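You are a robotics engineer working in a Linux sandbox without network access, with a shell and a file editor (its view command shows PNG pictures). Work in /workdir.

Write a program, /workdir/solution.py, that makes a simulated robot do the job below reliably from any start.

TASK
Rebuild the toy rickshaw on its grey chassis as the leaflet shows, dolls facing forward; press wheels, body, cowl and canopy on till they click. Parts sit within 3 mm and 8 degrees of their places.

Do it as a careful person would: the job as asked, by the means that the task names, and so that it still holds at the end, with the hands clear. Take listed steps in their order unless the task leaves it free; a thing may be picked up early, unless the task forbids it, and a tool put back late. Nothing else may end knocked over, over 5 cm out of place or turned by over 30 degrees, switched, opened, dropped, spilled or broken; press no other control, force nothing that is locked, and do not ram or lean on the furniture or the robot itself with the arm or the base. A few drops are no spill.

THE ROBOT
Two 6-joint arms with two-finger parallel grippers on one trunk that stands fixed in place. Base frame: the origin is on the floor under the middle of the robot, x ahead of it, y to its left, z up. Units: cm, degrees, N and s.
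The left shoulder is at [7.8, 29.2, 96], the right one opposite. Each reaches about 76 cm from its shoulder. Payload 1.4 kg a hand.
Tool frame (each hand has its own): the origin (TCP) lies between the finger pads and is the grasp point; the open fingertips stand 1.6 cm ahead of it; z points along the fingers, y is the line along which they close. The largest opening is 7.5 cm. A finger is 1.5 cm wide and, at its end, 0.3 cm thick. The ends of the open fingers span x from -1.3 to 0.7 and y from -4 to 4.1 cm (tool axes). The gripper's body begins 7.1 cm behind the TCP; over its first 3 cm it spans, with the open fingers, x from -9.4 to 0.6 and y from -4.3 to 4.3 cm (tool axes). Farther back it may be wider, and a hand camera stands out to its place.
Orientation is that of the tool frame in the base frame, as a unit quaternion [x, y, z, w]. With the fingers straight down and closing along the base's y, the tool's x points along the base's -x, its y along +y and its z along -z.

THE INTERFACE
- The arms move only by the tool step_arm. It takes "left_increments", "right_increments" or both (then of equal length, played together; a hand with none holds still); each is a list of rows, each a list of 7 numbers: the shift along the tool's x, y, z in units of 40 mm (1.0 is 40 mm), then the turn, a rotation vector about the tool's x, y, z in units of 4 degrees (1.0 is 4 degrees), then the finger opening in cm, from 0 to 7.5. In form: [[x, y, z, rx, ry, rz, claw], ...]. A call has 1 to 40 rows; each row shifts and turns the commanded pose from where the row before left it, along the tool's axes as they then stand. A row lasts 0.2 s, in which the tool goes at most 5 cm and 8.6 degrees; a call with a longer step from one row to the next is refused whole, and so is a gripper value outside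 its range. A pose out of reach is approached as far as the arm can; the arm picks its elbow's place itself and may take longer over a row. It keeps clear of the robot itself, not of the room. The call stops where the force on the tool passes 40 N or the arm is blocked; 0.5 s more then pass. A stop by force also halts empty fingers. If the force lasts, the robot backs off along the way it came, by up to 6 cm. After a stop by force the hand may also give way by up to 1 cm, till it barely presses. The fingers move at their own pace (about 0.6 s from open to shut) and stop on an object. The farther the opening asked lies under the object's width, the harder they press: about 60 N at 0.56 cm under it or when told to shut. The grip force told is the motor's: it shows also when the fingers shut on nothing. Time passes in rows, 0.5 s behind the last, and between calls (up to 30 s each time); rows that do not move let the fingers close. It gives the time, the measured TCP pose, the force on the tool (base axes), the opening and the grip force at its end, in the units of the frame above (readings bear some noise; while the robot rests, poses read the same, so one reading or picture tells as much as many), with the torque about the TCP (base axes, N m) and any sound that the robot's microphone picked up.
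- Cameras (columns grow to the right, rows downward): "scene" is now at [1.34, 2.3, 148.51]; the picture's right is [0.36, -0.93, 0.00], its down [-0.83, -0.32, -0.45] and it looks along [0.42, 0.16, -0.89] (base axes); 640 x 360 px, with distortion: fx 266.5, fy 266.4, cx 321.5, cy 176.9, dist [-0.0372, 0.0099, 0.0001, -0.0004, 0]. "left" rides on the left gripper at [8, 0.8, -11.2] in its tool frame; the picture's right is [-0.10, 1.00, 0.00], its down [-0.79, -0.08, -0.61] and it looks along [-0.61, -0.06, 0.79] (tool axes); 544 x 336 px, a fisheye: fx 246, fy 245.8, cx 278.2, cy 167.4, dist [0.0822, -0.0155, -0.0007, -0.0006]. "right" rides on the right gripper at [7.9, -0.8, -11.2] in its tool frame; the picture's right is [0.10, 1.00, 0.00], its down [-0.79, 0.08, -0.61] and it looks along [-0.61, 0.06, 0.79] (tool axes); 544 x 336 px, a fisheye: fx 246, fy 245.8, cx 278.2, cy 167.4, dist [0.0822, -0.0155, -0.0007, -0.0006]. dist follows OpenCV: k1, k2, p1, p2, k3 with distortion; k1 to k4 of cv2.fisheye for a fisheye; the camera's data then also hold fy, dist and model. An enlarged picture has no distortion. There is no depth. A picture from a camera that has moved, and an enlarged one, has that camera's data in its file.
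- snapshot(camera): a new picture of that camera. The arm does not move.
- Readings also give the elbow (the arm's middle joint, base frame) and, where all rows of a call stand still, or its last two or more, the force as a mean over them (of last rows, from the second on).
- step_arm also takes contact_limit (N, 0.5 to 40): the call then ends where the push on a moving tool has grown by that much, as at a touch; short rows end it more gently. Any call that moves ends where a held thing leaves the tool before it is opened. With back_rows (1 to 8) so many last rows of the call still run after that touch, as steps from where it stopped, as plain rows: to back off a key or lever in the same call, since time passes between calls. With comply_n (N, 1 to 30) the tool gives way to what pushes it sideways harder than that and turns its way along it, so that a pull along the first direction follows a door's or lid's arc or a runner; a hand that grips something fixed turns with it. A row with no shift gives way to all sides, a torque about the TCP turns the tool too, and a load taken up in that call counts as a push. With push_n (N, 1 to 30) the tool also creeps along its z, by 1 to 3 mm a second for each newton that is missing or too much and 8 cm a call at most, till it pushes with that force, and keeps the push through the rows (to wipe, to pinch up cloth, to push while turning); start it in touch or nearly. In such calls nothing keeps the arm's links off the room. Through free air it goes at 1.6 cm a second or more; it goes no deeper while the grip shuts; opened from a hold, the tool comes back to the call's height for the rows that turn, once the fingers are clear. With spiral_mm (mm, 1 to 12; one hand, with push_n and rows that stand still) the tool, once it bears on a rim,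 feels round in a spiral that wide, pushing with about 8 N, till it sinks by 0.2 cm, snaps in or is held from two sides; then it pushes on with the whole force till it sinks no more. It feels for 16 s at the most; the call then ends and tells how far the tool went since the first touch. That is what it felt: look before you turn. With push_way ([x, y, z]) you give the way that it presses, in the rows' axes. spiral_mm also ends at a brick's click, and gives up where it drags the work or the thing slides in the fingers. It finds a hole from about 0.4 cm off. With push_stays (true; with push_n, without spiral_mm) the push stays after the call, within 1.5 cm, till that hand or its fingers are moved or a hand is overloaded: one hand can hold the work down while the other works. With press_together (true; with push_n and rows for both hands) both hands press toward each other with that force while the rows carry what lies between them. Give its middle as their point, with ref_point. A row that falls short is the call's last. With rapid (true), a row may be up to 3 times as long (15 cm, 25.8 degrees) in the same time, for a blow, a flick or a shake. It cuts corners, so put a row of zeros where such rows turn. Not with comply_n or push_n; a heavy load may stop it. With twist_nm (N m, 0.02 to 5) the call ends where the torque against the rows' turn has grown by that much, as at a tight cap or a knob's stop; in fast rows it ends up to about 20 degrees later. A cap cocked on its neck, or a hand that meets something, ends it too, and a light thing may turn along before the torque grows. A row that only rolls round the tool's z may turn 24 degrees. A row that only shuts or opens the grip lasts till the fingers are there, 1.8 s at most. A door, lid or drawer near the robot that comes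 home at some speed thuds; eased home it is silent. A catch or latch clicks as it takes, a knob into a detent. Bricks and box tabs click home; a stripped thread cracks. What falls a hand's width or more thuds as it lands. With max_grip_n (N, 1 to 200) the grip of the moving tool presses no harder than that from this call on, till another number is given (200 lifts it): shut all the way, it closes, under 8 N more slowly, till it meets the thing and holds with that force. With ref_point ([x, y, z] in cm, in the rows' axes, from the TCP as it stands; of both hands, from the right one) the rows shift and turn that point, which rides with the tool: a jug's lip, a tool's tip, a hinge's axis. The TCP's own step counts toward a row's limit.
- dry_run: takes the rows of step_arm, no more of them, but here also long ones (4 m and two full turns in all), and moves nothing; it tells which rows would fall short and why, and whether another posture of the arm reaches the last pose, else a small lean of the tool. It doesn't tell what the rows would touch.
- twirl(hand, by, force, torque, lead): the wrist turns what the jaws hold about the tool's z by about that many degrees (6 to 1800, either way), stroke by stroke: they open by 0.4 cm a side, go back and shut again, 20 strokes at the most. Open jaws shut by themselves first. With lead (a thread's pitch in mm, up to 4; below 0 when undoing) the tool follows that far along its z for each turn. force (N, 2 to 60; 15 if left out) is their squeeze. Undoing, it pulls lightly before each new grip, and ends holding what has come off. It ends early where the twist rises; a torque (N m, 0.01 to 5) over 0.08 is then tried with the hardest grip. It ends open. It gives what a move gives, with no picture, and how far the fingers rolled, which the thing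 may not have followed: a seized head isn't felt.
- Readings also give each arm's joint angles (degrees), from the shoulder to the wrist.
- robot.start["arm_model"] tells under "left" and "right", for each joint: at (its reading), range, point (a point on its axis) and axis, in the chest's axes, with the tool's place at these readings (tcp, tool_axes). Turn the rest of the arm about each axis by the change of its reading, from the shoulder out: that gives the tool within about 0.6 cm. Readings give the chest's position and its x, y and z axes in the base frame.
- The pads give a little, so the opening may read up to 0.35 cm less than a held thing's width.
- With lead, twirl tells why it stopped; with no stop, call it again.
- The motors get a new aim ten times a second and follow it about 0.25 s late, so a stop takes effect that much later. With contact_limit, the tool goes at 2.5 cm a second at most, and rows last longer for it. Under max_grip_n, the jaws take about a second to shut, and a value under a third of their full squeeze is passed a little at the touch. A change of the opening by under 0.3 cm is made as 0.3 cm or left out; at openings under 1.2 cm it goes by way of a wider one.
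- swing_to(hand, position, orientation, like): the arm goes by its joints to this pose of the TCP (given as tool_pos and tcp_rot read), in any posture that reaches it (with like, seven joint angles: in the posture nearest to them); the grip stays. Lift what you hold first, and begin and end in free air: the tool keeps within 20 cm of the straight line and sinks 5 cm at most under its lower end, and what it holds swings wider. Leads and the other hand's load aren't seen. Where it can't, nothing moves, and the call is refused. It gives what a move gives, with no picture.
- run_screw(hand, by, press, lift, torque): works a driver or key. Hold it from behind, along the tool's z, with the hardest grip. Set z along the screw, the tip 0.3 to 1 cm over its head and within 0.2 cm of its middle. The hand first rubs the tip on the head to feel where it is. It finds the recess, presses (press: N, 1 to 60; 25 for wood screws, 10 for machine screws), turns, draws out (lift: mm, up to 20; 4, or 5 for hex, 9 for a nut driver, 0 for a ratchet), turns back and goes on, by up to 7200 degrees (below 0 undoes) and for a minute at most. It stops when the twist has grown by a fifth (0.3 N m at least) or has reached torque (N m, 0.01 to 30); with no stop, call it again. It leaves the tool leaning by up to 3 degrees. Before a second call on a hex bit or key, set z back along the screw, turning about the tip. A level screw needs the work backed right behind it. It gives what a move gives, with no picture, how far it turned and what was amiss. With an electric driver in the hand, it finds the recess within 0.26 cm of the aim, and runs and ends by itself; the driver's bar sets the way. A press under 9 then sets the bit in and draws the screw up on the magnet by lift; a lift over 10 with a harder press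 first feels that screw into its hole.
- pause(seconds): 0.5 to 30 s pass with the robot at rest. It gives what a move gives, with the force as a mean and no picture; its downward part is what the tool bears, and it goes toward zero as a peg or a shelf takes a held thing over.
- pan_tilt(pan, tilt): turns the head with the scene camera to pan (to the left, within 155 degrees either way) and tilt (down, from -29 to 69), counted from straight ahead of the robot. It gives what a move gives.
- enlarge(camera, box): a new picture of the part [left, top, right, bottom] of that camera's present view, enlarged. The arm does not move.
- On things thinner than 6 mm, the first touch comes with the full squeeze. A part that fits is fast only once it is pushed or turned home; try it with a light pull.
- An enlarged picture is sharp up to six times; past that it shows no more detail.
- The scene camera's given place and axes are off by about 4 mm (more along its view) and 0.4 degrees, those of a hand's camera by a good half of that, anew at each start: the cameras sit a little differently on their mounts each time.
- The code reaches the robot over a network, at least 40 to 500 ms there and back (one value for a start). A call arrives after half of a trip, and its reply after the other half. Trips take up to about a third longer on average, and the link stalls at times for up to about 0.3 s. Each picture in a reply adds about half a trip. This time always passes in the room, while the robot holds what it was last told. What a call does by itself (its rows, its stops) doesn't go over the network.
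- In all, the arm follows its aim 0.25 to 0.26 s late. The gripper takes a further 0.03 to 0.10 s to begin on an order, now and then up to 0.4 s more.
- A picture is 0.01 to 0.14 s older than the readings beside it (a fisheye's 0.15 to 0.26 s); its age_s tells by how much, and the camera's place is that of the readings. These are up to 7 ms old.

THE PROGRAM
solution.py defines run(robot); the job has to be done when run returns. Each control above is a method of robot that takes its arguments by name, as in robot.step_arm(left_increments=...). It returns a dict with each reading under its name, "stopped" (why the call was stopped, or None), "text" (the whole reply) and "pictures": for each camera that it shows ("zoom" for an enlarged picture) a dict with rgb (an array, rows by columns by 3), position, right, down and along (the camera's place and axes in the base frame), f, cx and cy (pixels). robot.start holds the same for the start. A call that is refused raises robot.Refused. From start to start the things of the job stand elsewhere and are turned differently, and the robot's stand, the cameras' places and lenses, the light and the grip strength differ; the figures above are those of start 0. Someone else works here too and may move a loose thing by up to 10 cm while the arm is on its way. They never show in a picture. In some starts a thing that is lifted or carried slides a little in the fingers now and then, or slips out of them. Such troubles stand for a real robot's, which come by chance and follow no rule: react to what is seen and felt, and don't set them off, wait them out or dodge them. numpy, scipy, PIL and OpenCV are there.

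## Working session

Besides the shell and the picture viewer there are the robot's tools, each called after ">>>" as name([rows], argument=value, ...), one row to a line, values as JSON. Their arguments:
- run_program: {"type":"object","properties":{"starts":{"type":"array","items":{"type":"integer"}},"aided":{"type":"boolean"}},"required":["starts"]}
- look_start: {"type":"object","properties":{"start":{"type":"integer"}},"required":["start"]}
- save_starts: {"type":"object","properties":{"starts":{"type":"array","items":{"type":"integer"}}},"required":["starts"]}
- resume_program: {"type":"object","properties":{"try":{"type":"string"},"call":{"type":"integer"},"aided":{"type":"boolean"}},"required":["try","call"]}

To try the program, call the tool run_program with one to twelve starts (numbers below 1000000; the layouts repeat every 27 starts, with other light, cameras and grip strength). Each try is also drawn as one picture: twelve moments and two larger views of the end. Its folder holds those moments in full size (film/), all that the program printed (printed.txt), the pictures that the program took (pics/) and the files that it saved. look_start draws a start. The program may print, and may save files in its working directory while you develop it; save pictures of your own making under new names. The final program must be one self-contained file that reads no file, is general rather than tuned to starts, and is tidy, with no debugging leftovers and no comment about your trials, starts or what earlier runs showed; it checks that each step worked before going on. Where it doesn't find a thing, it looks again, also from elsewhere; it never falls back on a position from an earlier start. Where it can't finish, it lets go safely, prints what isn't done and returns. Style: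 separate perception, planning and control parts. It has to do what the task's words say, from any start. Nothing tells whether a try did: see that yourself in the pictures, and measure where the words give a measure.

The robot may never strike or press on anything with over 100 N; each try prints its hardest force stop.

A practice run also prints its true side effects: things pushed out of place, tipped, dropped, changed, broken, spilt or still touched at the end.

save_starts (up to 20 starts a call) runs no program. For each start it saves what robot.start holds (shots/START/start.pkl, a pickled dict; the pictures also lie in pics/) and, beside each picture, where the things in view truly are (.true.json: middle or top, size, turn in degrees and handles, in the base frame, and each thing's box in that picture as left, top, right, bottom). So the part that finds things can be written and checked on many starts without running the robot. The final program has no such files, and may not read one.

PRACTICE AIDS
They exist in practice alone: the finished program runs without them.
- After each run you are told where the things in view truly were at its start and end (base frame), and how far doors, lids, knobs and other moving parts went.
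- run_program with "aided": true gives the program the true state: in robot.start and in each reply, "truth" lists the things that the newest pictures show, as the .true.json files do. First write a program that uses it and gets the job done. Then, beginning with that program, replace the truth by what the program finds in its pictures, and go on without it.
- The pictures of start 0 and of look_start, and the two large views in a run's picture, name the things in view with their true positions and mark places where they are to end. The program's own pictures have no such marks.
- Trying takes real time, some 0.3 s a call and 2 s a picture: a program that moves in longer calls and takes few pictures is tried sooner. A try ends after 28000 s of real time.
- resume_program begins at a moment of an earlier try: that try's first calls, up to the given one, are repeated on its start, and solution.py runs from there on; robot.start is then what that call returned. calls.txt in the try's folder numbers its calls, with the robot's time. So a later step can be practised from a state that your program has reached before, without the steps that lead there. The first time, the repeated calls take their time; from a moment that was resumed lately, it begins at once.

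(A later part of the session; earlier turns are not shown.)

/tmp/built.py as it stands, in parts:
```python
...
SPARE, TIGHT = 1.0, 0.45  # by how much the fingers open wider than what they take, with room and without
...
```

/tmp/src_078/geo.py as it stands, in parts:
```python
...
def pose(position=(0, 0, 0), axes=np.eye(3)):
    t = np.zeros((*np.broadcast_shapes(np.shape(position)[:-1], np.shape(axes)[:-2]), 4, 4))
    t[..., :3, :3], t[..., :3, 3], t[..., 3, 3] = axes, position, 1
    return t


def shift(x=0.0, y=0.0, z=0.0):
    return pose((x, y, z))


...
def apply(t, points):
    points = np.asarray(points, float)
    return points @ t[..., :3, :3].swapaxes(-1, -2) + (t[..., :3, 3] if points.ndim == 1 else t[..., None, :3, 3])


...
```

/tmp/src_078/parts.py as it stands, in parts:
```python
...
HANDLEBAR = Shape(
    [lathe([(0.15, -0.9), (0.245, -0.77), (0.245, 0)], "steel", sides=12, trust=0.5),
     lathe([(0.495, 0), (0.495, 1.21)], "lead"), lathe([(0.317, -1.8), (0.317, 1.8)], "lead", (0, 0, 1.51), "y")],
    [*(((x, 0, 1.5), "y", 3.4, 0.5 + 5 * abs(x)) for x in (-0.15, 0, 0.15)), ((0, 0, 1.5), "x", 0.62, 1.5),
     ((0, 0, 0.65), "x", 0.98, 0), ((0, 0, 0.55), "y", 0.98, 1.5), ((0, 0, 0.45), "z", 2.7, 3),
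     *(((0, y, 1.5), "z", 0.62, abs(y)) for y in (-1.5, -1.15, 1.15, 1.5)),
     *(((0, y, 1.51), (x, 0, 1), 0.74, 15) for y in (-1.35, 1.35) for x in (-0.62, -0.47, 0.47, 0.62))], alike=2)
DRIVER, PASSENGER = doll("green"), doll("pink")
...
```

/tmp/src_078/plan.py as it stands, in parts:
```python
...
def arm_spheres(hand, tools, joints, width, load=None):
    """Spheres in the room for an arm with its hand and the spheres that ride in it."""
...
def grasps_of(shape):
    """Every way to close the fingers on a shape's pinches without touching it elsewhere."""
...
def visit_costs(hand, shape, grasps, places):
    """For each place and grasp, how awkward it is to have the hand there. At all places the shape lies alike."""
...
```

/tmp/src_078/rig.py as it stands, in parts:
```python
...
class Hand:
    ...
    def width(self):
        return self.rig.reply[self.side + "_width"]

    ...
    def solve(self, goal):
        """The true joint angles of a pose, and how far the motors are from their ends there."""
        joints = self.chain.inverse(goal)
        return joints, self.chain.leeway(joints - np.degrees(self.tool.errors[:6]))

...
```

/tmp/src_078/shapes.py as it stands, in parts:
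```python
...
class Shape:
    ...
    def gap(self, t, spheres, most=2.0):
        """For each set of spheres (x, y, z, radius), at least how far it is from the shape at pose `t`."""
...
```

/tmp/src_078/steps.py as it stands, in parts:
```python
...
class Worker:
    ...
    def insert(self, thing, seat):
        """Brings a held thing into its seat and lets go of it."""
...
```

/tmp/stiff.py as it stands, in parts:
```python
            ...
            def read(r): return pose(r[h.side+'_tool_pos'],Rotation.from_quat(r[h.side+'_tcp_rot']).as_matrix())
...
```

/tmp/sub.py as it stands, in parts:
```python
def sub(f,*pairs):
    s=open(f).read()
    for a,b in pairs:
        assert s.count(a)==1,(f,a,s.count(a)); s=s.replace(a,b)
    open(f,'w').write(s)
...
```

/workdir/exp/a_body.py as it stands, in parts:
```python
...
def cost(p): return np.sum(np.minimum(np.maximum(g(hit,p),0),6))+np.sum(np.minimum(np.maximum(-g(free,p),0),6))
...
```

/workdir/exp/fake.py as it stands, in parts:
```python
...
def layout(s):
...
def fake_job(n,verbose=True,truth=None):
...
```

```bash
cd /workdir && cat > /tmp/p9.py <<'EOF'
import sys; args=sys.argv[1:]; sys.argv=['x']; sys.path.insert(0,'/workdir/exp')
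from fake import *
from collections import Counter
base=[p for p in HANDLEBAR.pinches if p[3]<15]
HANDLEBAR.pinches[:]=base+[((0,y,1.51),(x,0,1),0.74,15) for y in(-1.35,1.35) for a in (75,71,68,65,62,58) for x in (-1/np.tan(np.radians(a)),1/np.tan(np.radians(a)))]
for n in map(int,args):
    robot,job=fake_job(n); th=job.parts['handlebar']; rig=job.rig
    print('START',n,th.middle,'yaw',[ (t['yaw'],t['tilt']) for t in layout(n) if t['name']=='handlebar'])
    G=grasps_of(th.shape)
    for h in rig.hands:
        c=visit_costs(h,th.shape,G,th.pose[None])[0]; ok=np.flatnonzero(np.isfinite(c))
        if not len(ok): continue
        tools=th.pose@G.pose[ok]; sp=arm_spheres(h,tools,h.solve(tools)[0],G.width[ok]+TIGHT)
        gaps={o.name:o.shape.gap(o.pose,sp) for o in rig.things if o.found and o is not th}
        lee=np.min([h.solve(t)[1] for t in (tools,tools@shift(z=-3),shift(z=2.5)@tools)],0)
        for i in range(len(ok)):
            g=G.pose[ok[i]]; ang=np.degrees(np.arctan2(abs(g[2,1]),abs(g[0,1])))
            print('  ',h.side,f'ang {ang:.0f} pad',apply(g,(0,0,1.2)),'z',tools[i,:3,2],f'lee {lee[i]:.1f} c {c[ok[i]]:.1f}+{G.cost[ok[i]]:.1f}',{k:round(float(v[i]),2) for k,v in gaps.items() if v[i]<.7 and k!='white'})
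EOF
python /tmp/p9.py 21 48 75 318 102 2>&1 | cut -c1-190 | head -150
```

```text
START 21 [76.4 -6.1 75.3] yaw [(-145.0, 0)]
   right ang 68 pad [ 0.16 -1.12  1.58] z [ 0.84  0.4  -0.37] lee 6.2 c 5.5+20.0 {'driver': -1.13, 'canopy': -2.27}
   right ang 68 pad [ 0.13 -1.6   1.56] z [ 0.76  0.53 -0.37] lee 15.5 c 3.2+20.0 {'cowl': 0.05, 'driver': -1.76, 'canopy': -1.42}
   right ang 68 pad [ 0.16 -1.58  1.58] z [ 0.66  0.65 -0.37] lee 13.2 c 3.6+20.0 {'cowl': 0.66, 'driver': -1.78, 'canopy': -1.93}
   right ang 65 pad [ 0.24 -1.23  1.62] z [ 0.94 -0.06 -0.34] lee 13.5 c 3.6+20.0 {'cowl': -0.27, 'driver': -1.79, 'canopy': -2.21}
   right ang 65 pad [ 0.22 -1.19  1.61] z [ 0.92  0.09 -0.38] lee 14.2 c 3.3+20.0 {'seat': 0.34, 'driver': -1.6, 'canopy': -2.73}
   right ang 65 pad [ 0.19 -1.16  1.6 ] z [ 0.88  0.24 -0.4 ] lee 11.1 c 3.8+20.0 {'driver': -2.02, 'canopy': -2.52}
   right ang 65 pad [ 0.16 -1.12  1.58] z [ 0.82  0.39 -0.42] lee 4.5 c 6.0+20.0 {'driver': -0.89, 'canopy': -2.22}
   right ang 65 pad [ 0.13 -1.12  1.57] z [ 0.92  0.09 -0.38] lee 13.5 c 3.5+17.0 {'seat': 0.39, 'driver': -1.7, 'canopy': -2.69}
   right ang 65 pad [ 0.09 -1.1   1.55] z [ 0.88  0.24 -0.4 ] lee 10.4 c 4.0+17.0 {'driver': -2.03, 'canopy': -2.48}
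   right ang 65 pad [ 0.06 -1.09  1.54] z [ 0.82  0.39 -0.42] lee 3.8 c 6.3+17.0 {'driver': -0.89, 'canopy': -2.17}
   right ang 65 pad [-0.02 -1.45  1.5 ] z [ 0.92  0.09 -0.38] lee 13.0 c 3.5+17.5 {'seat': 0.33, 'driver': -1.42, 'canopy': -2.64}
   right ang 65 pad [-0.01 -1.45  1.5 ] z [ 0.88  0.24 -0.4 ] lee 10.4 c 4.0+17.5 {'seat': 0.62, 'driver': -2.12, 'canopy': -2.45}
   right ang 65 pad [ 0.   -1.45  1.51] z [ 0.82  0.39 -0.42] lee 4.3 c 6.1+17.5 {'driver': -1.2, 'canopy': -2.17}
   right ang 65 pad [-0.12 -1.28  1.45] z [ 0.92  0.09 -0.38] lee 12.2 c 3.7+16.0 {'seat': 0.4, 'driver': -1.6, 'canopy': -2.59}
   right ang 65 pad [-0.13 -1.3   1.45] z [ 0.88  0.24 -0.4 ] lee 9.4 c 4.3+16.0 {'seat': 0.65, 'driver': -2.17, 'canopy': -2.39}
   right ang 65 pad [-0.13 -1.33  1.45] z [ 0.82  0.39 -0.42] lee 3.1 c 6.6+16.0 {'driver': -1.14, 'canopy': -2.1}
   right ang 65 pad [ 0.13 -1.6   1.57] z [ 0.74  0.52 -0.42] lee 13.7 c 3.2+20.0 {'cowl': 0.28, 'driver': -1.57, 'canopy': -1.45}
   right ang 65 pad [ 0.19 -1.54  1.6 ] z [ 0.53  0.75 -0.4 ] lee 5.1 c 5.8+20.0 {'driver': -0.78, 'canopy': -2.0}
   right ang 65 pad [ 0.16 -1.58  1.58] z [ 0.64  0.64 -0.42] lee 11.3 c 3.7+20.0 {'driver': -1.51, 'canopy': -2.1}
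   right ang 65 pad [ 0.02 -1.62  1.52] z [ 0.74  0.52 -0.42] lee 13.1 c 3.3+17.0 {'cowl': 0.21, 'driver': -1.6, 'canopy': -1.37}
   right ang 65 pad [ 0.09 -1.6   1.55] z [ 0.53  0.75 -0.4 ] lee 4.6 c 6.0+17.0 {'driver': -0.87, 'canopy': -1.99}
   right ang 65 pad [ 0.06 -1.61  1.54] z [ 0.64  0.64 -0.42] lee 10.7 c 3.9+17.0 {'driver': -1.6, 'canopy': -2.02}
   right ang 65 pad [ 0.02 -1.25  1.52] z [ 0.74  0.52 -0.42] lee 12.5 c 3.4+17.5 {'cowl': 0.18, 'driver': -1.86, 'canopy': -1.67}
   right ang 65 pad [-0.01 -1.25  1.5 ] z [ 0.53  0.75 -0.4 ] lee 3.2 c 6.7+17.5 {'driver': -1.0, 'canopy': -1.87}
   right ang 65 pad [ 0.   -1.25  1.51] z [ 0.64  0.64 -0.42] lee 9.7 c 4.1+17.5 {'driver': -1.42, 'canopy': -2.02}
   right ang 65 pad [-0.14 -1.35  1.45] z [ 0.74  0.52 -0.42] lee 11.7 c 3.6+16.0 {'cowl': 0.11, 'driver': -1.85, 'canopy': -1.5}
   right ang 65 pad [-0.13 -1.37  1.45] z [ 0.64  0.64 -0.42] lee 9.1 c 4.3+16.0 {'driver': -1.59, 'canopy': -1.98}
   right ang 65 pad [-0.54 -1.32  1.26] z [ 0.64  0.64 -0.42] lee 6.4 c 5.2+15.3 {'cowl': 0.5, 'driver': -1.69, 'canopy': -1.92}
   right ang 62 pad [ 0.24 -1.27  1.64] z [ 0.92 -0.22 -0.33] lee 7.4 c 5.3+20.0 {'cowl': -1.05, 'driver': -0.86, 'canopy': -1.49}
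   right ang 62 pad [ 0.23 -1.23  1.63] z [ 0.92 -0.07 -0.38] lee 11.5 c 3.9+20.0 {'cowl': -0.23, 'driver': -1.37, 'canopy': -2.06}
   right ang 62 pad [ 0.21 -1.19  1.62] z [ 0.9   0.08 -0.42] lee 12.1 c 3.5+20.0 {'driver': -1.42, 'canopy': -2.26}
   right ang 62 pad [ 0.19 -1.16  1.61] z [ 0.87  0.23 -0.45] lee 8.9 c 4.2+20.0 {'driver': -1.59, 'canopy': -2.44}
   right ang 62 pad [ 0.18 -1.17  1.61] z [ 0.92 -0.22 -0.33] lee 6.9 c 5.5+17.0 {'cowl': -1.16, 'driver': -0.92, 'canopy': -1.6}
   right ang 62 pad [ 0.15 -1.14  1.59] z [ 0.92 -0.07 -0.38] lee 10.9 c 4.0+17.0 {'cowl': -0.23, 'driver': -1.43, 'canopy': -2.01}
   right ang 62 pad [ 0.12 -1.12  1.58] z [ 0.9   0.08 -0.42] lee 11.4 c 3.7+17.0 {'driver': -1.53, 'canopy': -2.31}
   right ang 62 pad [ 0.09 -1.1   1.56] z [ 0.87  0.23 -0.45] lee 8.2 c 4.4+17.0 {'driver': -1.66, 'canopy': -2.49}
   right ang 62 pad [-0.04 -1.44  1.49] z [ 0.92 -0.07 -0.38] lee 10.1 c 4.2+17.5 {'cowl': -0.55, 'driver': -1.51, 'canopy': -2.01}
   right ang 62 pad [-0.02 -1.45  1.5 ] z [ 0.9   0.08 -0.42] lee 11.0 c 3.8+17.5 {'driver': -1.31, 'canopy': -2.27}
   right ang 62 pad [-0.01 -1.45  1.5 ] z [ 0.87  0.23 -0.45] lee 8.2 c 4.4+17.5 {'driver': -1.81, 'canopy': -2.54}
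   right ang 62 pad [-0.11 -1.26  1.45] z [ 0.92 -0.07 -0.38] lee 9.4 c 4.4+16.0 {'cowl': -0.48, 'driver': -1.58, 'canopy': -1.97}
   right ang 62 pad [-0.12 -1.28  1.45] z [ 0.9   0.08 -0.42] lee 10.1 c 4.0+16.0 {'driver': -1.49, 'canopy': -2.35}
   right ang 62 pad [-0.13 -1.3   1.44] z [ 0.87  0.23 -0.45] lee 7.2 c 4.8+16.0 {'driver': -1.91, 'canopy': -2.61}
   right ang 62 pad [-0.48 -1.11  1.26] z [ 0.92 -0.07 -0.38] lee 6.7 c 5.3+15.3 {'cowl': -0.57, 'driver': -1.94, 'canopy': -2.03}
   right ang 62 pad [-0.5  -1.19  1.24] z [ 0.9   0.08 -0.42] lee 7.5 c 4.8+15.3 {'driver': -1.64, 'canopy': -2.46}
   right ang 62 pad [ 0.12 -1.6   1.58] z [ 0.72  0.51 -0.47] lee 11.4 c 3.4+20.0 {'cowl': 0.46, 'driver': -1.32, 'canopy': -1.44}
   right ang 62 pad [ 0.09 -1.62  1.56] z [ 0.8   0.37 -0.46] lee 10.2 c 3.8+20.0 {'cowl': -0.12, 'driver': -1.6, 'canopy': -0.37}
   right ang 62 pad [ 0.16 -1.58  1.59] z [ 0.62  0.63 -0.46] lee 8.8 c 4.2+20.0 {'driver': -1.14, 'canopy': -2.04}
   right ang 62 pad [ 0.02 -1.62  1.52] z [ 0.72  0.51 -0.47] lee 10.7 c 3.6+17.0 {'cowl': 0.38, 'driver': -1.28, 'canopy': -1.36}
   right ang 62 pad [-0.02 -1.62  1.5 ] z [ 0.8   0.37 -0.46] lee 9.5 c 4.0+17.0 {'cowl': -0.18, 'driver': -1.71, 'canopy': -0.43}
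   right ang 62 pad [ 0.05 -1.61  1.54] z [ 0.62  0.63 -0.46] lee 8.2 c 4.4+17.0 {'driver': -1.23, 'canopy': -1.95}
   right ang 62 pad [ 0.02 -1.25  1.52] z [ 0.72  0.51 -0.47] lee 10.1 c 3.7+17.5 {'cowl': 0.23, 'driver': -1.51, 'canopy': -1.66}
   right ang 62 pad [ 0.03 -1.25  1.53] z [ 0.8   0.37 -0.46] lee 9.4 c 4.0+17.5 {'cowl': -0.11, 'driver': -1.52, 'canopy': -0.41}
   right ang 62 pad [ 0.   -1.25  1.51] z [ 0.62  0.63 -0.46] lee 7.2 c 4.7+17.5 {'driver': -1.09, 'canopy': -2.22}
   right ang 62 pad [-0.13 -1.35  1.44] z [ 0.72  0.51 -0.47] lee 9.3 c 4.0+16.0 {'cowl': 0.1, 'driver': -1.5, 'canopy': -1.49}
   right ang 62 pad [-0.13 -1.33  1.44] z [ 0.8   0.37 -0.46] lee 8.4 c 4.3+16.0 {'cowl': -0.2, 'driver': -1.71, 'canopy': -0.48}
   right ang 62 pad [-0.13 -1.37  1.44] z [ 0.62  0.63 -0.46] lee 6.6 c 4.9+16.0 {'driver': -1.24, 'canopy': -2.04}
   right ang 62 pad [-0.52 -1.32  1.23] z [ 0.62  0.63 -0.46] lee 4.0 c 6.0+15.3 {'cowl': 0.66, 'driver': -1.42, 'canopy': -1.86}
   right ang 58 pad [ 0.23 -1.27  1.66] z [ 0.9  -0.24 -0.37] lee 4.2 c 6.3+20.0 {'cowl': -0.98, 'driver': -1.27, 'canopy': -1.62}
   right ang 58 pad [ 0.22 -1.23  1.65] z [ 0.9  -0.09 -0.43] lee 8.1 c 4.6+20.0 {'cowl': 0.25, 'driver': -1.63, 'canopy': -2.53}
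   right ang 58 pad [ 0.2  -1.19  1.64] z [ 0.88  0.06 -0.47] lee 8.4 c 4.3+20.0 {'driver': -1.52, 'canopy': -2.22}
   right ang 58 pad [ 0.18 -1.16  1.62] z [ 0.84  0.21 -0.5 ] lee 5.0 c 5.3+20.0 {'driver': -1.88, 'canopy': -1.98}
   right ang 58 pad [ 0.17 -1.17  1.62] z [ 0.9  -0.24 -0.37] lee 3.7 c 6.6+17.0 {'cowl': -0.98, 'driver': -1.35, 'canopy': -1.73}
   right ang 58 pad [ 0.15 -1.14  1.6 ] z [ 0.9  -0.09 -0.43] lee 7.5 c 4.8+17.0 {'cowl': 0.23, 'driver': -1.63, 'canopy': -2.58}
   right ang 58 pad [ 0.12 -1.12  1.58] z [ 0.88  0.06 -0.47] lee 7.7 c 4.5+17.0 {'driver': -1.6, 'canopy': -2.16}
   right ang 58 pad [ 0.09 -1.1   1.56] z [ 0.84  0.21 -0.5 ] lee 4.4 c 5.6+17.0 {'driver': -1.94, 'canopy': -1.92}
   right ang 58 pad [-0.04 -1.44  1.49] z [ 0.9  -0.09 -0.43] lee 6.7 c 5.1+17.5 {'cowl': -0.08, 'driver': -1.71, 'canopy': -2.69}
   right ang 58 pad [-0.02 -1.45  1.5 ] z [ 0.88  0.06 -0.47] lee 7.3 c 4.6+17.5 {'driver': -1.39, 'canopy': -2.13}
   right ang 58 pad [-0.01 -1.45  1.5 ] z [ 0.84  0.21 -0.5 ] lee 4.4 c 5.6+17.5 {'driver': -2.1, 'canopy': -1.93}
   right ang 58 pad [-0.1  -1.26  1.45] z [ 0.9  -0.09 -0.43] lee 6.0 c 5.3+16.0 {'cowl': -0.04, 'driver': -1.85, 'canopy': -2.74}
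   right ang 58 pad [-0.11 -1.28  1.44] z [ 0.88  0.06 -0.47] lee 6.5 c 4.9+16.0 {'driver': -1.45, 'canopy': -2.05}
   right ang 58 pad [-0.12 -1.3   1.43] z [ 0.84  0.21 -0.5 ] lee 3.4 c 6.0+16.0 {'driver': -2.17, 'canopy': -1.91}
   right ang 58 pad [-0.46 -1.11  1.22] z [ 0.9  -0.09 -0.43] lee 3.5 c 6.4+15.3 {'cowl': -0.26, 'driver': -2.15, 'canopy': -2.56}
   right ang 58 pad [-0.48 -1.19  1.21] z [ 0.88  0.06 -0.47] lee 4.0 c 6.0+15.3 {'driver': -1.41, 'canopy': -2.19}
   right ang 58 pad [ 0.12 -1.6   1.58] z [ 0.69  0.49 -0.53] lee 7.3 c 4.3+20.0 {'cowl': 0.64, 'driver': -1.5, 'canopy': -1.4}
   right ang 58 pad [ 0.08 -1.62  1.56] z [ 0.78  0.35 -0.52] lee 6.5 c 4.7+20.0 {'cowl': -0.15, 'driver': -1.9, 'canopy': -0.11}
   right ang 58 pad [ 0.15 -1.58  1.6 ] z [ 0.6   0.61 -0.52] lee 4.4 c 5.5+20.0 {'driver': -1.39, 'canopy': -1.71}
   right ang 58 pad [ 0.02 -1.62  1.52] z [ 0.69  0.49 -0.53] lee 6.7 c 4.5+17.0 {'cowl': 0.55, 'driver': -1.52, 'canopy': -1.32}
   right ang 58 pad [-0.02 -1.62  1.5 ] z [ 0.78  0.35 -0.52] lee 5.8 c 4.9+17.0 {'cowl': -0.21, 'driver': -1.99, 'canopy': -0.05}
   right ang 58 pad [ 0.05 -1.61  1.54] z [ 0.6   0.61 -0.52] lee 3.9 c 5.7+17.0 {'driver': -1.51, 'canopy': -1.67}
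   right ang 58 pad [ 0.02 -1.25  1.52] z [ 0.69  0.49 -0.53] lee 6.1 c 4.8+17.5 {'driver': -1.7, 'canopy': -1.62}
   right ang 58 pad [ 0.03 -1.25  1.53] z [ 0.78  0.35 -0.52] lee 5.7 c 5.0+17.5 {'cowl': 0.1, 'driver': -1.77, 'canopy': -0.37}
   right ang 58 pad [-0.13 -1.35  1.43] z [ 0.69  0.49 -0.53] lee 5.4 c 5.1+16.0 {'cowl': 0.57, 'driver': -1.77, 'canopy': -1.46}
   right ang 58 pad [-0.13 -1.33  1.43] z [ 0.78  0.35 -0.52] lee 4.7 c 5.4+16.0 {'cowl': -0.05, 'driver': -1.92, 'canopy': -0.23}
   right ang 68 pad [0.13 1.1  1.56] z [ 0.76  0.53 -0.37] lee 10.8 c 4.1+20.0 {'cowl': 0.39, 'driver': -1.87, 'canopy': -1.94}
   right ang 68 pad [0.16 1.12 1.58] z [ 0.66  0.65 -0.37] lee 7.7 c 5.0+20.0 {'driver': -1.36, 'canopy': -2.06}
   right ang 65 pad [0.24 1.47 1.62] z [ 0.94 -0.06 -0.34] lee 9.5 c 4.6+20.0 {'cowl': -0.31, 'driver': -2.45, 'canopy': -2.69}
   right ang 65 pad [0.22 1.51 1.61] z [ 0.92  0.09 -0.38] lee 9.4 c 4.4+20.0 {'driver': -1.12, 'canopy': -2.42}
   right ang 65 pad [0.19 1.54 1.6 ] z [ 0.88  0.24 -0.4 ] lee 5.6 c 5.6+20.0 {'driver': 0.07, 'canopy': -2.2}
   right ang 65 pad [0.13 1.58 1.57] z [ 0.92  0.09 -0.38] lee 8.7 c 4.6+17.0 {'driver': -1.08, 'canopy': -2.42}
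   right ang 65 pad [0.09 1.6  1.55] z [ 0.88  0.24 -0.4 ] lee 4.8 c 5.9+17.0 {'driver': 0.09, 'canopy': -2.16}
   right ang 65 pad [-0.01  1.25  1.5 ] z [ 0.88  0.24 -0.4 ] lee 4.9 c 5.9+17.5 {'driver': -0.23, 'canopy': -2.13}
   right ang 65 pad [-0.12  1.42  1.45] z [ 0.92  0.09 -0.38] lee 7.4 c 5.1+16.0 {'driver': -1.26, 'canopy': -2.44}
   right ang 65 pad [-0.13  1.4   1.45] z [ 0.88  0.24 -0.4 ] lee 3.9 c 6.3+16.0 {'driver': -0.14, 'canopy': -2.15}
   right ang 65 pad [0.13 1.1  1.57] z [ 0.74  0.52 -0.42] lee 9.0 c 4.3+20.0 {'cowl': 0.4, 'driver': -1.67, 'canopy': -2.04}
   right ang 65 pad [0.16 1.12 1.58] z [ 0.64  0.64 -0.42] lee 5.7 c 5.5+20.0 {'driver': -1.13, 'canopy': -2.25}
   right ang 65 pad [0.06 1.09 1.54] z [ 0.64  0.64 -0.42] lee 5.2 c 5.7+17.0 {'driver': -1.24, 'canopy': -2.21}
   right ang 65 pad [0.02 1.45 1.52] z [ 0.74  0.52 -0.42] lee 7.7 c 4.7+17.5 {'cowl': 0.19, 'driver': -1.93, 'canopy': -1.97}
   right ang 65 pad [0.   1.45 1.51] z [ 0.64  0.64 -0.42] lee 4.1 c 6.2+17.5 {'driver': -1.06, 'canopy': -2.17}
   right ang 65 pad [-0.14  1.35  1.45] z [ 0.74  0.52 -0.42] lee 6.9 c 5.0+16.0 {'cowl': 0.04, 'driver': -1.94, 'canopy': -1.91}
   right ang 65 pad [-0.13  1.33  1.45] z [ 0.64  0.64 -0.42] lee 3.5 c 6.4+16.0 {'driver': -1.24, 'canopy': -2.11}
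   right ang 62 pad [0.24 1.43 1.64] z [ 0.92 -0.22 -0.33] lee 4.3 c 6.5+20.0 {'cowl': -0.48, 'driver': -1.57, 'canopy': -2.06}
   right ang 62 pad [0.23 1.47 1.63] z [ 0.92 -0.07 -0.38] lee 7.6 c 5.0+20.0 {'cowl': -0.11, 'driver': -2.33, 'canopy': -2.29}
   right ang 62 pad [0.21 1.51 1.62] z [ 0.9   0.08 -0.42] lee 7.3 c 4.9+20.0 {'driver': -0.98, 'canopy': -2.69}
   right ang 62 pad [0.19 1.54 1.61] z [ 0.87  0.23 -0.45] lee 3.4 c 6.4+20.0 {'driver': 0.26, 'canopy': -2.71}
   right ang 62 pad [0.18 1.53 1.61] z [ 0.92 -0.22 -0.33] lee 3.8 c 6.8+17.0 {'cowl': -0.54, 'driver': -1.59, 'canopy': -2.12}
   right ang 62 pad [0.15 1.56 1.59] z [ 0.92 -0.07 -0.38] lee 7.0 c 5.2+17.0 {'cowl': -0.21, 'driver': -2.25, 'canopy': -2.33}
   right ang 62 pad [0.12 1.58 1.58] z [ 0.9   0.08 -0.42] lee 6.6 c 5.1+17.0 {'driver': -0.96, 'canopy': -2.72}
   right ang 62 pad [-0.02  1.25  1.5 ] z [ 0.9   0.08 -0.42] lee 6.3 c 5.3+17.5 {'driver': -1.31, 'canopy': -2.53}
   right ang 62 pad [-0.11  1.44  1.45] z [ 0.92 -0.07 -0.38] lee 5.5 c 5.8+16.0 {'cowl': -0.37, 'driver': -2.23, 'canopy': -2.47}
   right ang 62 pad [-0.12  1.42  1.45] z [ 0.9   0.08 -0.42] lee 5.4 c 5.6+16.0 {'driver': -1.18, 'canopy': -2.61}
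   right ang 62 pad [0.12 1.1  1.58] z [ 0.72  0.51 -0.47] lee 6.7 c 4.9+20.0 {'cowl': 0.38, 'driver': -1.41, 'canopy': -2.52}
   right ang 62 pad [0.16 1.12 1.59] z [ 0.62  0.63 -0.46] lee 3.2 c 6.3+20.0 {'driver': -1.21, 'canopy': -2.44}
   right ang 62 pad [0.02 1.45 1.52] z [ 0.72  0.51 -0.47] lee 5.4 c 5.4+17.5 {'cowl': 0.3, 'driver': -1.53, 'canopy': -2.45}
   right ang 62 pad [0.03 1.45 1.53] z [ 0.8   0.37 -0.46] lee 5.4 c 5.4+17.5 {'cowl': -0.14, 'driver': -1.7, 'canopy': -2.03}
   right ang 62 pad [-0.13  1.35  1.44] z [ 0.72  0.51 -0.47] lee 4.6 c 5.7+16.0 {'cowl': 0.13, 'driver': -1.57, 'canopy': -2.38}
   right ang 58 pad [0.22 1.47 1.65] z [ 0.9  -0.09 -0.43] lee 4.2 c 6.0+20.0 {'cowl': 0.17, 'driver': -2.03, 'canopy': -2.18}
   right ang 58 pad [0.2  1.51 1.64] z [ 0.88  0.06 -0.47] lee 3.7 c 6.1+20.0 {'driver': -1.17, 'canopy': -2.04}
   right ang 58 pad [0.15 1.56 1.6 ] z [ 0.9  -0.09 -0.43] lee 3.6 c 6.3+17.0 {'cowl': 0.08, 'driver': -1.94, 'canopy': -2.13}
   right ang 58 pad [0.12 1.58 1.58] z [ 0.88  0.06 -0.47] lee 3.0 c 6.4+17.0 {'driver': -1.15, 'canopy': -2.09}
START 48 [76.4 -6.1 75.3] yaw [(-145.0, 0)]
   right ang 68 pad [ 0.16 -1.12  1.58] z [ 0.84  0.4  -0.37] lee 6.3 c 5.5+20.0 {'driver': -1.13, 'canopy': -2.27}
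   right ang 68 pad [ 0.13 -1.6   1.56] z [ 0.76  0.53 -0.37] lee 15.5 c 3.2+20.0 {'cowl': 0.05, 'driver': -1.76, 'canopy': -1.42}
   right ang 68 pad [ 0.16 -1.58  1.58] z [ 0.66  0.65 -0.37] lee 13.2 c 3.5+20.0 {'cowl': 0.66, 'driver': -1.78, 'canopy': -1.93}
   right ang 65 pad [ 0.24 -1.23  1.62] z [ 0.94 -0.06 -0.34] lee 13.5 c 3.6+20.0 {'cowl': -0.27, 'driver': -1.79, 'canopy': -2.21}
   right ang 65 pad [ 0.22 -1.19  1.61] z [ 0.92  0.09 -0.38] lee 14.2 c 3.3+20.0 {'seat': 0.34, 'driver': -1.6, 'canopy': -2.73}
   right ang 65 pad [ 0.19 -1.16  1.6 ] z [ 0.88  0.24 -0.4 ] lee 11.2 c 3.8+20.0 {'driver': -2.02, 'canopy': -2.52}
   right ang 65 pad [ 0.16 -1.12  1.58] z [ 0.82  0.39 -0.42] lee 4.6 c 6.0+20.0 {'driver': -0.89, 'canopy': -2.22}
   right ang 65 pad [ 0.13 -1.12  1.57] z [ 0.92  0.09 -0.38] lee 13.5 c 3.5+17.0 {'seat': 0.39, 'driver': -1.7, 'canopy': -2.69}
   right ang 65 pad [ 0.09 -1.1   1.55] z [ 0.88  0.24 -0.4 ] lee 10.4 c 4.0+17.0 {'driver': -2.03, 'canopy': -2.48}
   right ang 65 pad [ 0.06 -1.09  1.54] z [ 0.82  0.39 -0.42] lee 3.8 c 6.3+17.0 {'driver': -0.89, 'canopy': -2.17}
   right ang 65 pad [-0.02 -1.45  1.5 ] z [ 0.92  0.09 -0.38] lee 13.1 c 3.5+17.5 {'seat': 0.33, 'driver': -1.42, 'canopy': -2.64}
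   right ang 65 pad [-0.01 -1.45  1.5 ] z [ 0.88  0.24 -0.4 ] lee 10.5 c 4.0+17.5 {'seat': 0.62, 'driver': -2.12, 'canopy': -2.45}
   right ang 65 pad [ 0.   -1.45  1.51] z [ 0.82  0.39 -0.42] lee 4.3 c 6.1+17.5 {'driver': -1.2, 'canopy': -2.17}
   right ang 65 pad [-0.12 -1.28  1.45] z [ 0.92  0.09 -0.38] lee 12.2 c 3.7+16.0 {'seat': 0.4, 'driver': -1.6, 'canopy': -2.59}
   right ang 65 pad [-0.13 -1.3   1.45] z [ 0.88  0.24 -0.4 ] lee 9.4 c 4.3+16.0 {'seat': 0.65, 'driver': -2.17, 'canopy': -2.39}
   right ang 65 pad [-0.13 -1.33  1.45] z [ 0.82  0.39 -0.42] lee 3.2 c 6.6+16.0 {'driver': -1.14, 'canopy': -2.1}
   right ang 65 pad [ 0.13 -1.6   1.57] z [ 0.74  0.52 -0.42] lee 13.8 c 3.2+20.0 {'cowl': 0.28, 'driver': -1.57, 'canopy': -1.45}
   right ang 65 pad [ 0.19 -1.54  1.6 ] z [ 0.53  0.75 -0.4 ] lee 5.1 c 5.8+20.0 {'driver': -0.78, 'canopy': -2.0}
   right ang 65 pad [ 0.16 -1.58  1.58] z [ 0.64  0.64 -0.42] lee 11.3 c 3.7+20.0 {'driver': -1.51, 'canopy': -2.1}
   right ang 65 pad [ 0.02 -1.62  1.52] z [ 0.74  0.52 -0.42] lee 13.1 c 3.3+17.0 {'cowl': 0.21, 'driver': -1.6, 'canopy': -1.37}
   right ang 65 pad [ 0.09 -1.6   1.55] z [ 0.53  0.75 -0.4 ] lee 4.6 c 6.0+17.0 {'driver': -0.87, 'canopy': -1.99}
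   right ang 65 pad [ 0.06 -1.61  1.54] z [ 0.64  0.64 -0.42] lee 10.7 c 3.9+17.0 {'driver': -1.6, 'canopy': -2.02}
   right ang 65 pad [ 0.02 -1.25  1.52] z [ 0.74  0.52 -0.42] lee 12.5 c 3.4+17.5 {'cowl': 0.18, 'driver': -1.86, 'canopy': -1.67}
   right ang 65 pad [-0.01 -1.25  1.5 ] z [ 0.53  0.75 -0.4 ] lee 3.2 c 6.7+17.5 {'driver': -1.0, 'canopy': -1.87}
   right ang 65 pad [ 0.   -1.25  1.51] z [ 0.64  0.64 -0.42] lee 9.7 c 4.1+17.5 {'driver': -1.42, 'canopy': -2.02}
   right ang 65 pad [-0.14 -1.35  1.45] z [ 0.74  0.52 -0.42] lee 11.7 c 3.6+16.0 {'cowl': 0.11, 'driver': -1.85, 'canopy': -1.5}
   right ang 65 pad [-0.13 -1.37  1.45] z [ 0.64  0.64 -0.42] lee 9.1 c 4.3+16.0 {'driver': -1.59, 'canopy': -1.98}
   right ang 65 pad [-0.54 -1.32  1.26] z [ 0.64  0.64 -0.42] lee 6.5 c 5.2+15.3 {'cowl': 0.5, 'driver': -1.69, 'canopy': -1.92}
   right ang 62 pad [ 0.24 -1.27  1.64] z [ 0.92 -0.22 -0.33] lee 7.4 c 5.3+20.0 {'cowl': -1.05, 'driver': -0.86, 'canopy': -1.49}
```

```bash
cd /workdir && python - <<'EOF'
exec(open('/tmp/sub.py').read())
sub('src/parts.py',("for x in (-0.62, -0.47, 0.47, 0.62))]","for x in (-0.47, 0.47))]"))
EOF
diff -r src /tmp/src_078 -x __pycache__; (python exp/fake.py v 318 > /tmp/f318.txt 2>&1 &) ; python exp/fake.py v 102 > /tmp/f102.txt 2>&1; sleep 8; tail -22 /tmp/f102.txt | cut -c1-400; tail -1 /tmp/f318.txt
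```

```text
diff -r -x __pycache__ src/parts.py /tmp/src_078/parts.py
89c89
<      *(((0, y, 1.51), (x, 0, 1), 0.74, 15) for y in (-1.35, 1.35) for x in (-0.47, 0.47))], alike=2)
---
>      *(((0, y, 1.51), (x, 0, 1), 0.74, 15) for y in (-1.35, 1.35) for x in (-0.62, -0.47, 0.47, 0.62))], alike=2)
   put seat left w 2.69 at [-0.15 -0.03  1.54] z [ 0.    0.59 -0.81] x [ 0.   -0.81 -0.59] [48.86 22.   74.  ]
   take seat left w 2.98 at [-0.09  0.    1.45] z [-0.16  0.   -0.99] x [ 0.99  0.   -0.16] 
   take bench left w 0.71 at [-1.48  0.04  3.55] z [ 0.    0.71 -0.71] x [ 0.   -0.71 -0.71] 
   take canopy right w 1.8 at [-1.75 -0.06  6.42] z [ 0.    0.71 -0.71] x [ 0.   -0.71 -0.71] 
   put canopy right w 1.8 at [-1.75 -0.06  6.42] z [-0.    0.71 -0.71] x [-0.   -0.71 -0.71] [46.   -0.01 74.  ]
   take driver right w 1.78 at [0.   0.04 1.24] z [ 0.   -0.71 -0.71] x [ 0.    0.71 -0.71] 
   put driver right w 1.78 at [0.   0.04 1.24] z [ 0.   -0.71 -0.71] x [ 0.    0.71 -0.71] [ 46. -14.  74.]
   take handlebar right w 0.74 at [ 0.31 -1.6   1.65] z [-0.91  0.   -0.43] x [0. 1. 0.] 
   put handlebar right w 0.74 at [ 0.33 -1.6   1.57] z [-1.   -0.   -0.01] x [-0.  1. -0.] [ 45.92 -20.54  74.5 ]
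   take handlebar right w 3.4 at [0.39 0.   1.51] z [-0.89  0.   -0.45] x [ 0.45  0.   -0.89] 
   take driver left w 1.78 at [-0.09  0.    1.54] z [-0.59  0.   -0.81] x [ 0.81 -0.   -0.59] 
   take passenger left w 1.78 at [ 0.   -0.03  1.24] z [ 0.    0.59 -0.81] x [ 0.   -0.81 -0.59] 
   put passenger left w 1.78 at [ 0.   -0.03  1.24] z [ 0.    0.59 -0.81] x [-0.   -0.81 -0.59] [49. 22. 74.]
   take passenger left w 1.78 at [ 0.19 -0.    1.35] z [-0.45  0.   -0.89] x [ 0.89 -0.   -0.45] 
   take canopy left w 5.65 at [-3.32  0.    3.14] z [ 0.16  0.   -0.99] x [-0.99  0.   -0.16] 
   put canopy left w 5.65 at [-3.32  0.    3.14] z [ 0.16 -0.   -0.99] x [-0.99 -0.   -0.16] [46.   25.01 74.  ]
   take canopy left w 5.65 at [-3.35  0.    3.15] z [-0.45  0.   -0.89] x [ 0.89  0.   -0.45] 
   take suitcase right w 2.6 at [-0.19  0.    1.14] z [-0.31  0.   -0.95] x [ 0.95  0.   -0.31] 
   put suitcase right w 2.6 at [-0.19  0.    1.14] z [-0.31  0.   -0.95] x [ 0.95  0.   -0.31] [46.  0. 74.]
   take suitcase left w 2.6 at [-0.14  0.    1.17] z [-0.45  0.   -0.89] x [ 0.89  0.   -0.45] 
The rickshaw is built.
102 [54. 14.] -160 mem 309 cpu 130 sim 671 calls 395 pics 145 tL:chassis pL:chassis tR:chassis tL:wheel tL:wheel pR:chassis tR:chassis tL:wheel tL:wheel pR:chassis tL:chassis pL:chassis tL:body tL:cowl pL:cowl tL:cowl tL:seat pL:seat tL:seat tL:bench tR:canopy pR:canopy tR:driver pR:driver tR:handlebar pR:handlebar tR:handlebar tL:driver tL:passenger pL:passenger tL:passenger tL:canopy pL:canopy t
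318 [52. 15.] -40 mem 216 cpu 83 sim 369 calls 218 pics 82 tL:chassis pL:chassis tR:chassis tL:wheel tL:wheel pR:chassis tR:chassis tL:wheel tL:wheel pR:chassis tL:chassis pL:chassis tL:body pL:body tL:body tR:cowl pR:cowl tL:cowl tL:seat tL:bench TROUBLE no grasp of the handlebar will do
```

```bash
cd /workdir && python /tmp/p9.py 318 2>&1 | cut -c1-190 | grep -v "ang 62\|ang 58" | head -50; python /tmp/p9.py 75 102 | grep START; python - <<'EOF'
import sys; sys.argv=['x']; sys.path.insert(0,'/workdir/exp')
from fake import *
for n in 21,318,75:
    print(n,[(t['name'][-9:],np.round(t['centre'],1).tolist(),t['yaw']) for t in layout(n) if any(k in t['name'] for k in('handle','canopy','driver doll','cowl','white'))])
EOF
```

```text
START 318 [70.77 -5.85 74.9 ] yaw [(-89.0, 90)]
START 75 [70.77 -5.85 74.9 ] yaw [(-89.0, 90)]
START 102 [76.4 -6.1 75.3] yaw [(-145.0, 0)]
21 [('iver doll', [66.8, -8.2, 76.4], 97.0), ('handlebar', [76.4, -6.1, 75.3], -145.0), ('ront cowl', [67.9, -1.7, 75.7], -90.0), ('aw canopy', [67.9, -17.3, 77.6], -90.0), ('arts tray', [62.9, -11.5, 74.8], -90.0)]
318 [('iver doll', [66.8, -8.2, 76.4], 97.0), ('ront cowl', [67.9, -1.7, 75.7], -90.0), ('aw canopy', [67.9, -17.3, 77.6], -90.0), ('arts tray', [62.9, -11.5, 74.8], -90.0), ('handlebar', [70.8, -5.9, 74.9], -89.0)]
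75 [('iver doll', [66.8, -8.2, 76.4], 97.0), ('ront cowl', [67.9, -1.7, 75.7], -90.0), ('aw canopy', [67.9, -17.2, 77.6], -90.0), ('arts tray', [62.9, -11.5, 74.8], -90.0), ('handlebar', [70.8, -5.9, 74.9], -89.0)]
```

```bash
cd /workdir && cat runs/078_start318/printed.txt | cut -c1-220 | head -70
```

```text
Trying to mount wheel 3: the hands can't meet
Trying to stand the chassis on its wheels: the chassis slipped out of the right hand
Trying to mount the handlebar: the handlebar was not gripped as planned
Trying to mount the handlebar: the handlebar is not where it was
Trying to mount the handlebar: no grasp of the handlebar will do
Trying to mount the handlebar: no grasp of the handlebar will do
Trying to mount the handlebar: no grasp of the handlebar will do
Trying to mount the handlebar: no grasp of the handlebar will do
Trying to mount the handlebar: no grasp of the handlebar will do
Trying to mount the handlebar: no grasp of the handlebar will do
Trying to mount the handlebar: no grasp of the handlebar will do
Trying to mount the handlebar: no grasp of the handlebar will do
Not done: mount the handlebar, mount the driver, mount the passenger, mount the canopy, mount the suitcase
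```

```bash
cd /workdir && python exp/build.py /workdir/solution.py; cp solution.py /tmp/built_080.py; rm -rf /tmp/src_080; cp -r src /tmp/src_080; diff solution.py /tmp/built_078.py
```

```text
3588 lines 120
UNDEFINED axis top
UNDEFINED x top
UNDEFINED z top
UNDEFINED back top
UNDEFINED colour top
UNDEFINED spots top
UNDEFINED y top
UNDEFINED side top
UNDEFINED roll top
UNDEFINED n top
UNDEFINED dip top
UNDEFINED azimuth top
unused []
503c503
<      *(((0, y, 1.51), (x, 0, 1), 0.74, 15) for y in (-1.35, 1.35) for x in (-0.47, 0.47))], alike=2)
---
>      *(((0, y, 1.51), (x, 0, 1), 0.74, 15) for y in (-1.35, 1.35) for x in (-0.62, -0.47, 0.47, 0.62))], alike=2)
```

>>> run_program(starts=[129,210,345,372])

```text
start 129: the program ran to its end; ended at 3207 s after 1542 calls; force stops 0; side effects: none; picture: runs/081_start129/film.png
truly, at the start (base frame, cm): rickshaw chassis middle [52.5, 20.8, 75.0], turned -176.0 degrees; rear bench middle [68.6, 42.5, 76.4], turned -95.0 degrees; passenger doll middle [67.9, 34.6, 76.4], turned -95.0 degrees; driver seat middle [57.7, -0.3, 76.0], turned -90.0 degrees; driver doll middle [66.8, -8.2, 76.4], turned 97.0 degrees; toy suitcase middle [55.4, -20.7, 75.2], turned -117.0 degrees; rickshaw wheel middle [59.7, 54.9, 74.9], turned -95.0 degrees; rickshaw wheel middle [59.1, 48.0, 74.9], turned -95.0 degrees; rickshaw wheel middle [58.4, 41.0, 74.9], turned -95.0 degrees; rickshaw wheel middle [57.8, 34.0, 74.9], turned -95.0 degrees; rear body middle [69.5, 52.1, 76.0], turned -95.0 degrees; front cowl middle [67.9, -1.7, 75.7], turned -90.0 degrees; rickshaw canopy middle [67.9, -17.2, 77.6], turned -90.0 degrees
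truly, at the end (base frame, cm): rickshaw chassis middle [51.0, 15.6, 76.0], turned -59.0 degrees; rear bench middle [48.2, 20.4, 79.1], turned -59.0 degrees; passenger doll middle [67.9, 34.6, 76.4], turned -95.0 degrees; driver seat middle [51.7, 14.6, 77.8], turned -59.0 degrees; driver doll middle [47.1, -10.9, 76.0], turned 178.0 degrees; handlebar middle [77.8, -5.4, 74.5], turned 110.0 degrees; toy suitcase middle [55.4, -20.7, 75.2], turned -117.0 degrees; rickshaw wheel middle [53.9, 9.0, 75.7], turned -59.0 degrees; rickshaw wheel middle [55.5, 10.0, 75.7], turned 121.0 degrees; rickshaw wheel middle [46.0, 18.0, 75.7], turned 121.0 degrees; rickshaw wheel middle [51.2, 21.2, 75.7], turned -59.0 degrees; rear body middle [48.9, 19.1, 77.8], turned -59.0 degrees; front cowl middle [53.9, 10.9, 77.6], turned -59.0 degrees; rickshaw canopy middle [47.3, 1.1, 77.2], turned -100.0 degrees
Trying to mount wheel 3: the chassis slipped out of the right hand
Trying to mount wheel 3: the hands can't meet
Trying to mount wheel 4: the wheel is not where it was
Trying to mount the handlebar: the handlebar was not gripped as planned
Trying to mount the handlebar: the handlebar is not where it was
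Trying to mount the handlebar: the handlebar is not found
Trying to mount the handlebar: no grasp of the handlebar will do
Trying to mount the handlebar: the handlebar is not found
Trying to mount the handlebar: the handlebar is not found
Trying to mount the handlebar: no grasp of the handlebar will do
Trying to mount the handlebar: the handlebar is not found
Trying to mount the handlebar: no grasp of the handlebar will do
Trying to mount the handlebar: the handlebar is not found
Not done: mount the handlebar, mount the driver, mount the passenger, mount the canopy, mount the suitcase

start 210: the program ran to its end; ended at 1773 s after 865 calls; force stops 0; side effects: none; picture: runs/081_start210/film.png
truly, at the start (base frame, cm): rickshaw chassis middle [52.6, 20.8, 75.0], turned -176.0 degrees; rear bench middle [68.6, 42.5, 76.4], turned -95.0 degrees; passenger doll middle [67.9, 34.5, 76.4], turned -95.0 degrees; driver seat middle [57.7, -0.4, 76.0], turned -90.0 degrees; driver doll middle [66.8, -8.2, 76.4], turned 97.0 degrees; handlebar middle [76.4, -6.1, 75.3], turned -145.0 degrees; toy suitcase middle [55.4, -20.7, 75.2], turned -117.0 degrees; rickshaw wheel middle [59.8, 54.9, 74.9], turned -95.0 degrees; rickshaw wheel middle [59.1, 47.9, 74.9], turned -95.0 degrees; rickshaw wheel middle [58.4, 41.0, 74.9], turned -95.0 degrees; rickshaw wheel middle [57.8, 34.0, 74.9], turned -95.0 degrees; rear body middle [69.5, 52.1, 76.0], turned -95.0 degrees; front cowl middle [67.9, -1.7, 75.7], turned -90.0 degrees; rickshaw canopy middle [67.9, -17.3, 77.6], turned -90.0 degrees; cream parts tray middle [64.5, 43.9, 74.7], turned -95.0 degrees
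truly, at the end (base frame, cm): rickshaw chassis middle [50.6, 11.5, 76.0], turned -119.0 degrees; rear bench middle [53.4, 16.4, 79.1], turned -119.0 degrees; passenger doll middle [67.9, 34.5, 76.4], turned -95.0 degrees; driver seat middle [50.0, 10.5, 77.8], turned -119.0 degrees; driver doll middle [47.3, 24.0, 76.0], turned 139.0 degrees; handlebar middle [78.3, -3.6, 74.5], turned -64.0 degrees; toy suitcase middle [55.4, -20.7, 75.2], turned -117.0 degrees; rickshaw wheel middle [46.3, 5.8, 75.7], turned -119.0 degrees; rickshaw wheel middle [48.0, 4.8, 75.7], turned 61.0 degrees; rickshaw wheel middle [50.2, 17.1, 75.7], turned 61.0 degrees; rickshaw wheel middle [55.5, 14.1, 75.7], turned -119.0 degrees; rear body middle [52.6, 15.1, 77.8], turned -119.0 degrees; front cowl middle [47.9, 6.6, 77.6], turned -119.0 degrees; rickshaw canopy middle [57.8, -9.7, 77.6], turned -101.0 degrees
Trying to mount wheel 3: the hands can't meet
Trying to mount the handlebar: no grasp of the handlebar will do
Trying to mount the handlebar: no grasp of the handlebar will do
Trying to mount the handlebar: no grasp of the handlebar will do
Trying to mount the handlebar: no grasp of the handlebar will do
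Trying to mount the handlebar: the handlebar was not gripped as planned
Trying to mount the handlebar: the handlebar is not where it was
Trying to mount the handlebar: no grasp of the handlebar will do
Trying to mount the handlebar: no grasp of the handlebar will do
Trying to mount the handlebar: no grasp of the handlebar will do
Trying to mount the handlebar: no grasp of the handlebar will do
Not done: mount the handlebar, mount the driver, mount the passenger, mount the canopy, mount the suitcase

start 345: the program ran to its end; ended at 1363 s after 988 calls; force stops 0; side effects: none; picture: runs/081_start345/film.png
truly, at the start (base frame, cm): rickshaw chassis middle [52.6, 20.8, 75.0], turned -176.0 degrees; rear bench middle [68.6, 42.5, 76.4], turned -95.0 degrees; passenger doll middle [67.9, 34.5, 76.4], turned -95.0 degrees; driver seat middle [57.7, -0.4, 76.0], turned -90.0 degrees; driver doll middle [66.8, -8.2, 76.4], turned 97.0 degrees; handlebar middle [76.4, -6.1, 75.3], turned -145.0 degrees; toy suitcase middle [55.4, -20.7, 75.2], turned -117.0 degrees; rickshaw wheel middle [59.8, 54.9, 74.9], turned -95.0 degrees; rickshaw wheel middle [59.1, 47.9, 74.9], turned -95.0 degrees; rickshaw wheel middle [58.4, 41.0, 74.9], turned -95.0 degrees; rickshaw wheel middle [57.8, 34.0, 74.9], turned -95.0 degrees; rear body middle [69.5, 52.1, 76.0], turned -95.0 degrees; front cowl middle [67.9, -1.7, 75.7], turned -90.0 degrees; rickshaw canopy middle [67.9, -17.3, 77.6], turned -90.0 degrees; cream parts tray middle [64.5, 43.9, 74.7], turned -95.0 degrees
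truly, at the end (base frame, cm): rickshaw chassis middle [50.7, 11.9, 76.0], turned -121.0 degrees; rear bench middle [53.7, 16.8, 79.1], turned -121.0 degrees; driver seat middle [50.2, 11.0, 77.8], turned -121.0 degrees; driver doll middle [50.1, 10.9, 80.2], turned -120.0 degrees; handlebar middle [49.0, 9.0, 79.4], turned 59.0 degrees; toy suitcase middle [52.2, 14.5, 85.3], turned -121.0 degrees; rickshaw wheel middle [46.3, 6.4, 75.7], turned -121.0 degrees; rickshaw wheel middle [47.9, 5.4, 75.7], turned 59.0 degrees; rickshaw wheel middle [50.6, 17.6, 75.7], turned 58.0 degrees; rickshaw wheel middle [55.8, 14.4, 75.7], turned -121.0 degrees; rear body middle [52.9, 15.5, 77.8], turned -121.0 degrees; front cowl middle [47.9, 7.2, 77.6], turned -121.0 degrees; rickshaw canopy middle [51.4, 13.1, 82.1], turned -121.0 degrees
Trying to mount wheel 3: the hands can't meet
The rickshaw is built.

start 372: the program ran to its end; ended at 2273 s after 1203 calls; force stops 0; side effects: none; picture: runs/081_start372/film.png
truly, at the start (base frame, cm): rickshaw chassis middle [52.5, 20.8, 75.0], turned -176.0 degrees; rear bench middle [68.6, 42.5, 76.4], turned -95.0 degrees; passenger doll middle [67.9, 34.6, 76.4], turned -95.0 degrees; driver seat middle [57.7, -0.3, 76.0], turned -90.0 degrees; driver doll middle [66.8, -8.2, 76.4], turned 97.0 degrees; handlebar middle [76.4, -6.0, 75.3], turned -145.0 degrees; toy suitcase middle [55.4, -20.7, 75.2], turned -117.0 degrees; rickshaw wheel middle [59.7, 54.9, 74.9], turned -95.0 degrees; rickshaw wheel middle [59.1, 48.0, 74.9], turned -95.0 degrees; rickshaw wheel middle [58.4, 41.0, 74.9], turned -95.0 degrees; rickshaw wheel middle [57.8, 34.0, 74.9], turned -95.0 degrees; rear body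 middle [69.5, 52.1, 76.0], turned -95.0 degrees; front cowl middle [67.9, -1.7, 75.7], turned -90.0 degrees; rickshaw canopy middle [67.9, -17.2, 77.6], turned -90.0 degrees; cream parts tray middle [64.5, 43.9, 74.7], turned -95.0 degrees
truly, at the end (base frame, cm): rickshaw chassis middle [50.1, 11.2, 76.0], turned -119.0 degrees; rear bench middle [52.8, 16.1, 79.1], turned -118.0 degrees; passenger doll middle [52.6, 15.8, 80.4], turned -119.0 degrees; driver seat middle [49.6, 10.2, 77.8], turned -119.0 degrees; driver doll middle [49.6, 10.1, 80.2], turned -118.0 degrees; handlebar middle [48.4, 8.2, 79.4], turned -119.0 degrees; toy suitcase middle [51.6, 13.8, 85.3], turned -120.0 degrees; rickshaw wheel middle [45.8, 5.5, 75.7], turned -119.0 degrees; rickshaw wheel middle [47.5, 4.5, 75.7], turned 61.0 degrees; rickshaw wheel middle [49.7, 16.8, 75.7], turned 61.0 degrees; rickshaw wheel middle [55.1, 13.8, 75.7], turned -119.0 degrees; rear body middle [52.1, 14.8, 77.8], turned -119.0 degrees; front cowl middle [47.4, 6.3, 77.6], turned -119.0 degrees; rickshaw canopy middle [50.8, 12.3, 82.1], turned -119.0 degrees
Trying to mount the handlebar: no grasp of the handlebar will do
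Trying to mount the handlebar: no grasp of the handlebar will do
Trying to mount the handlebar: no grasp of the handlebar will do
Trying to mount the handlebar: no grasp of the handlebar will do
Trying to mount the handlebar: the driver is not where it was
Trying to mount the handlebar: the handlebar does not sit right
The rickshaw is built.
```

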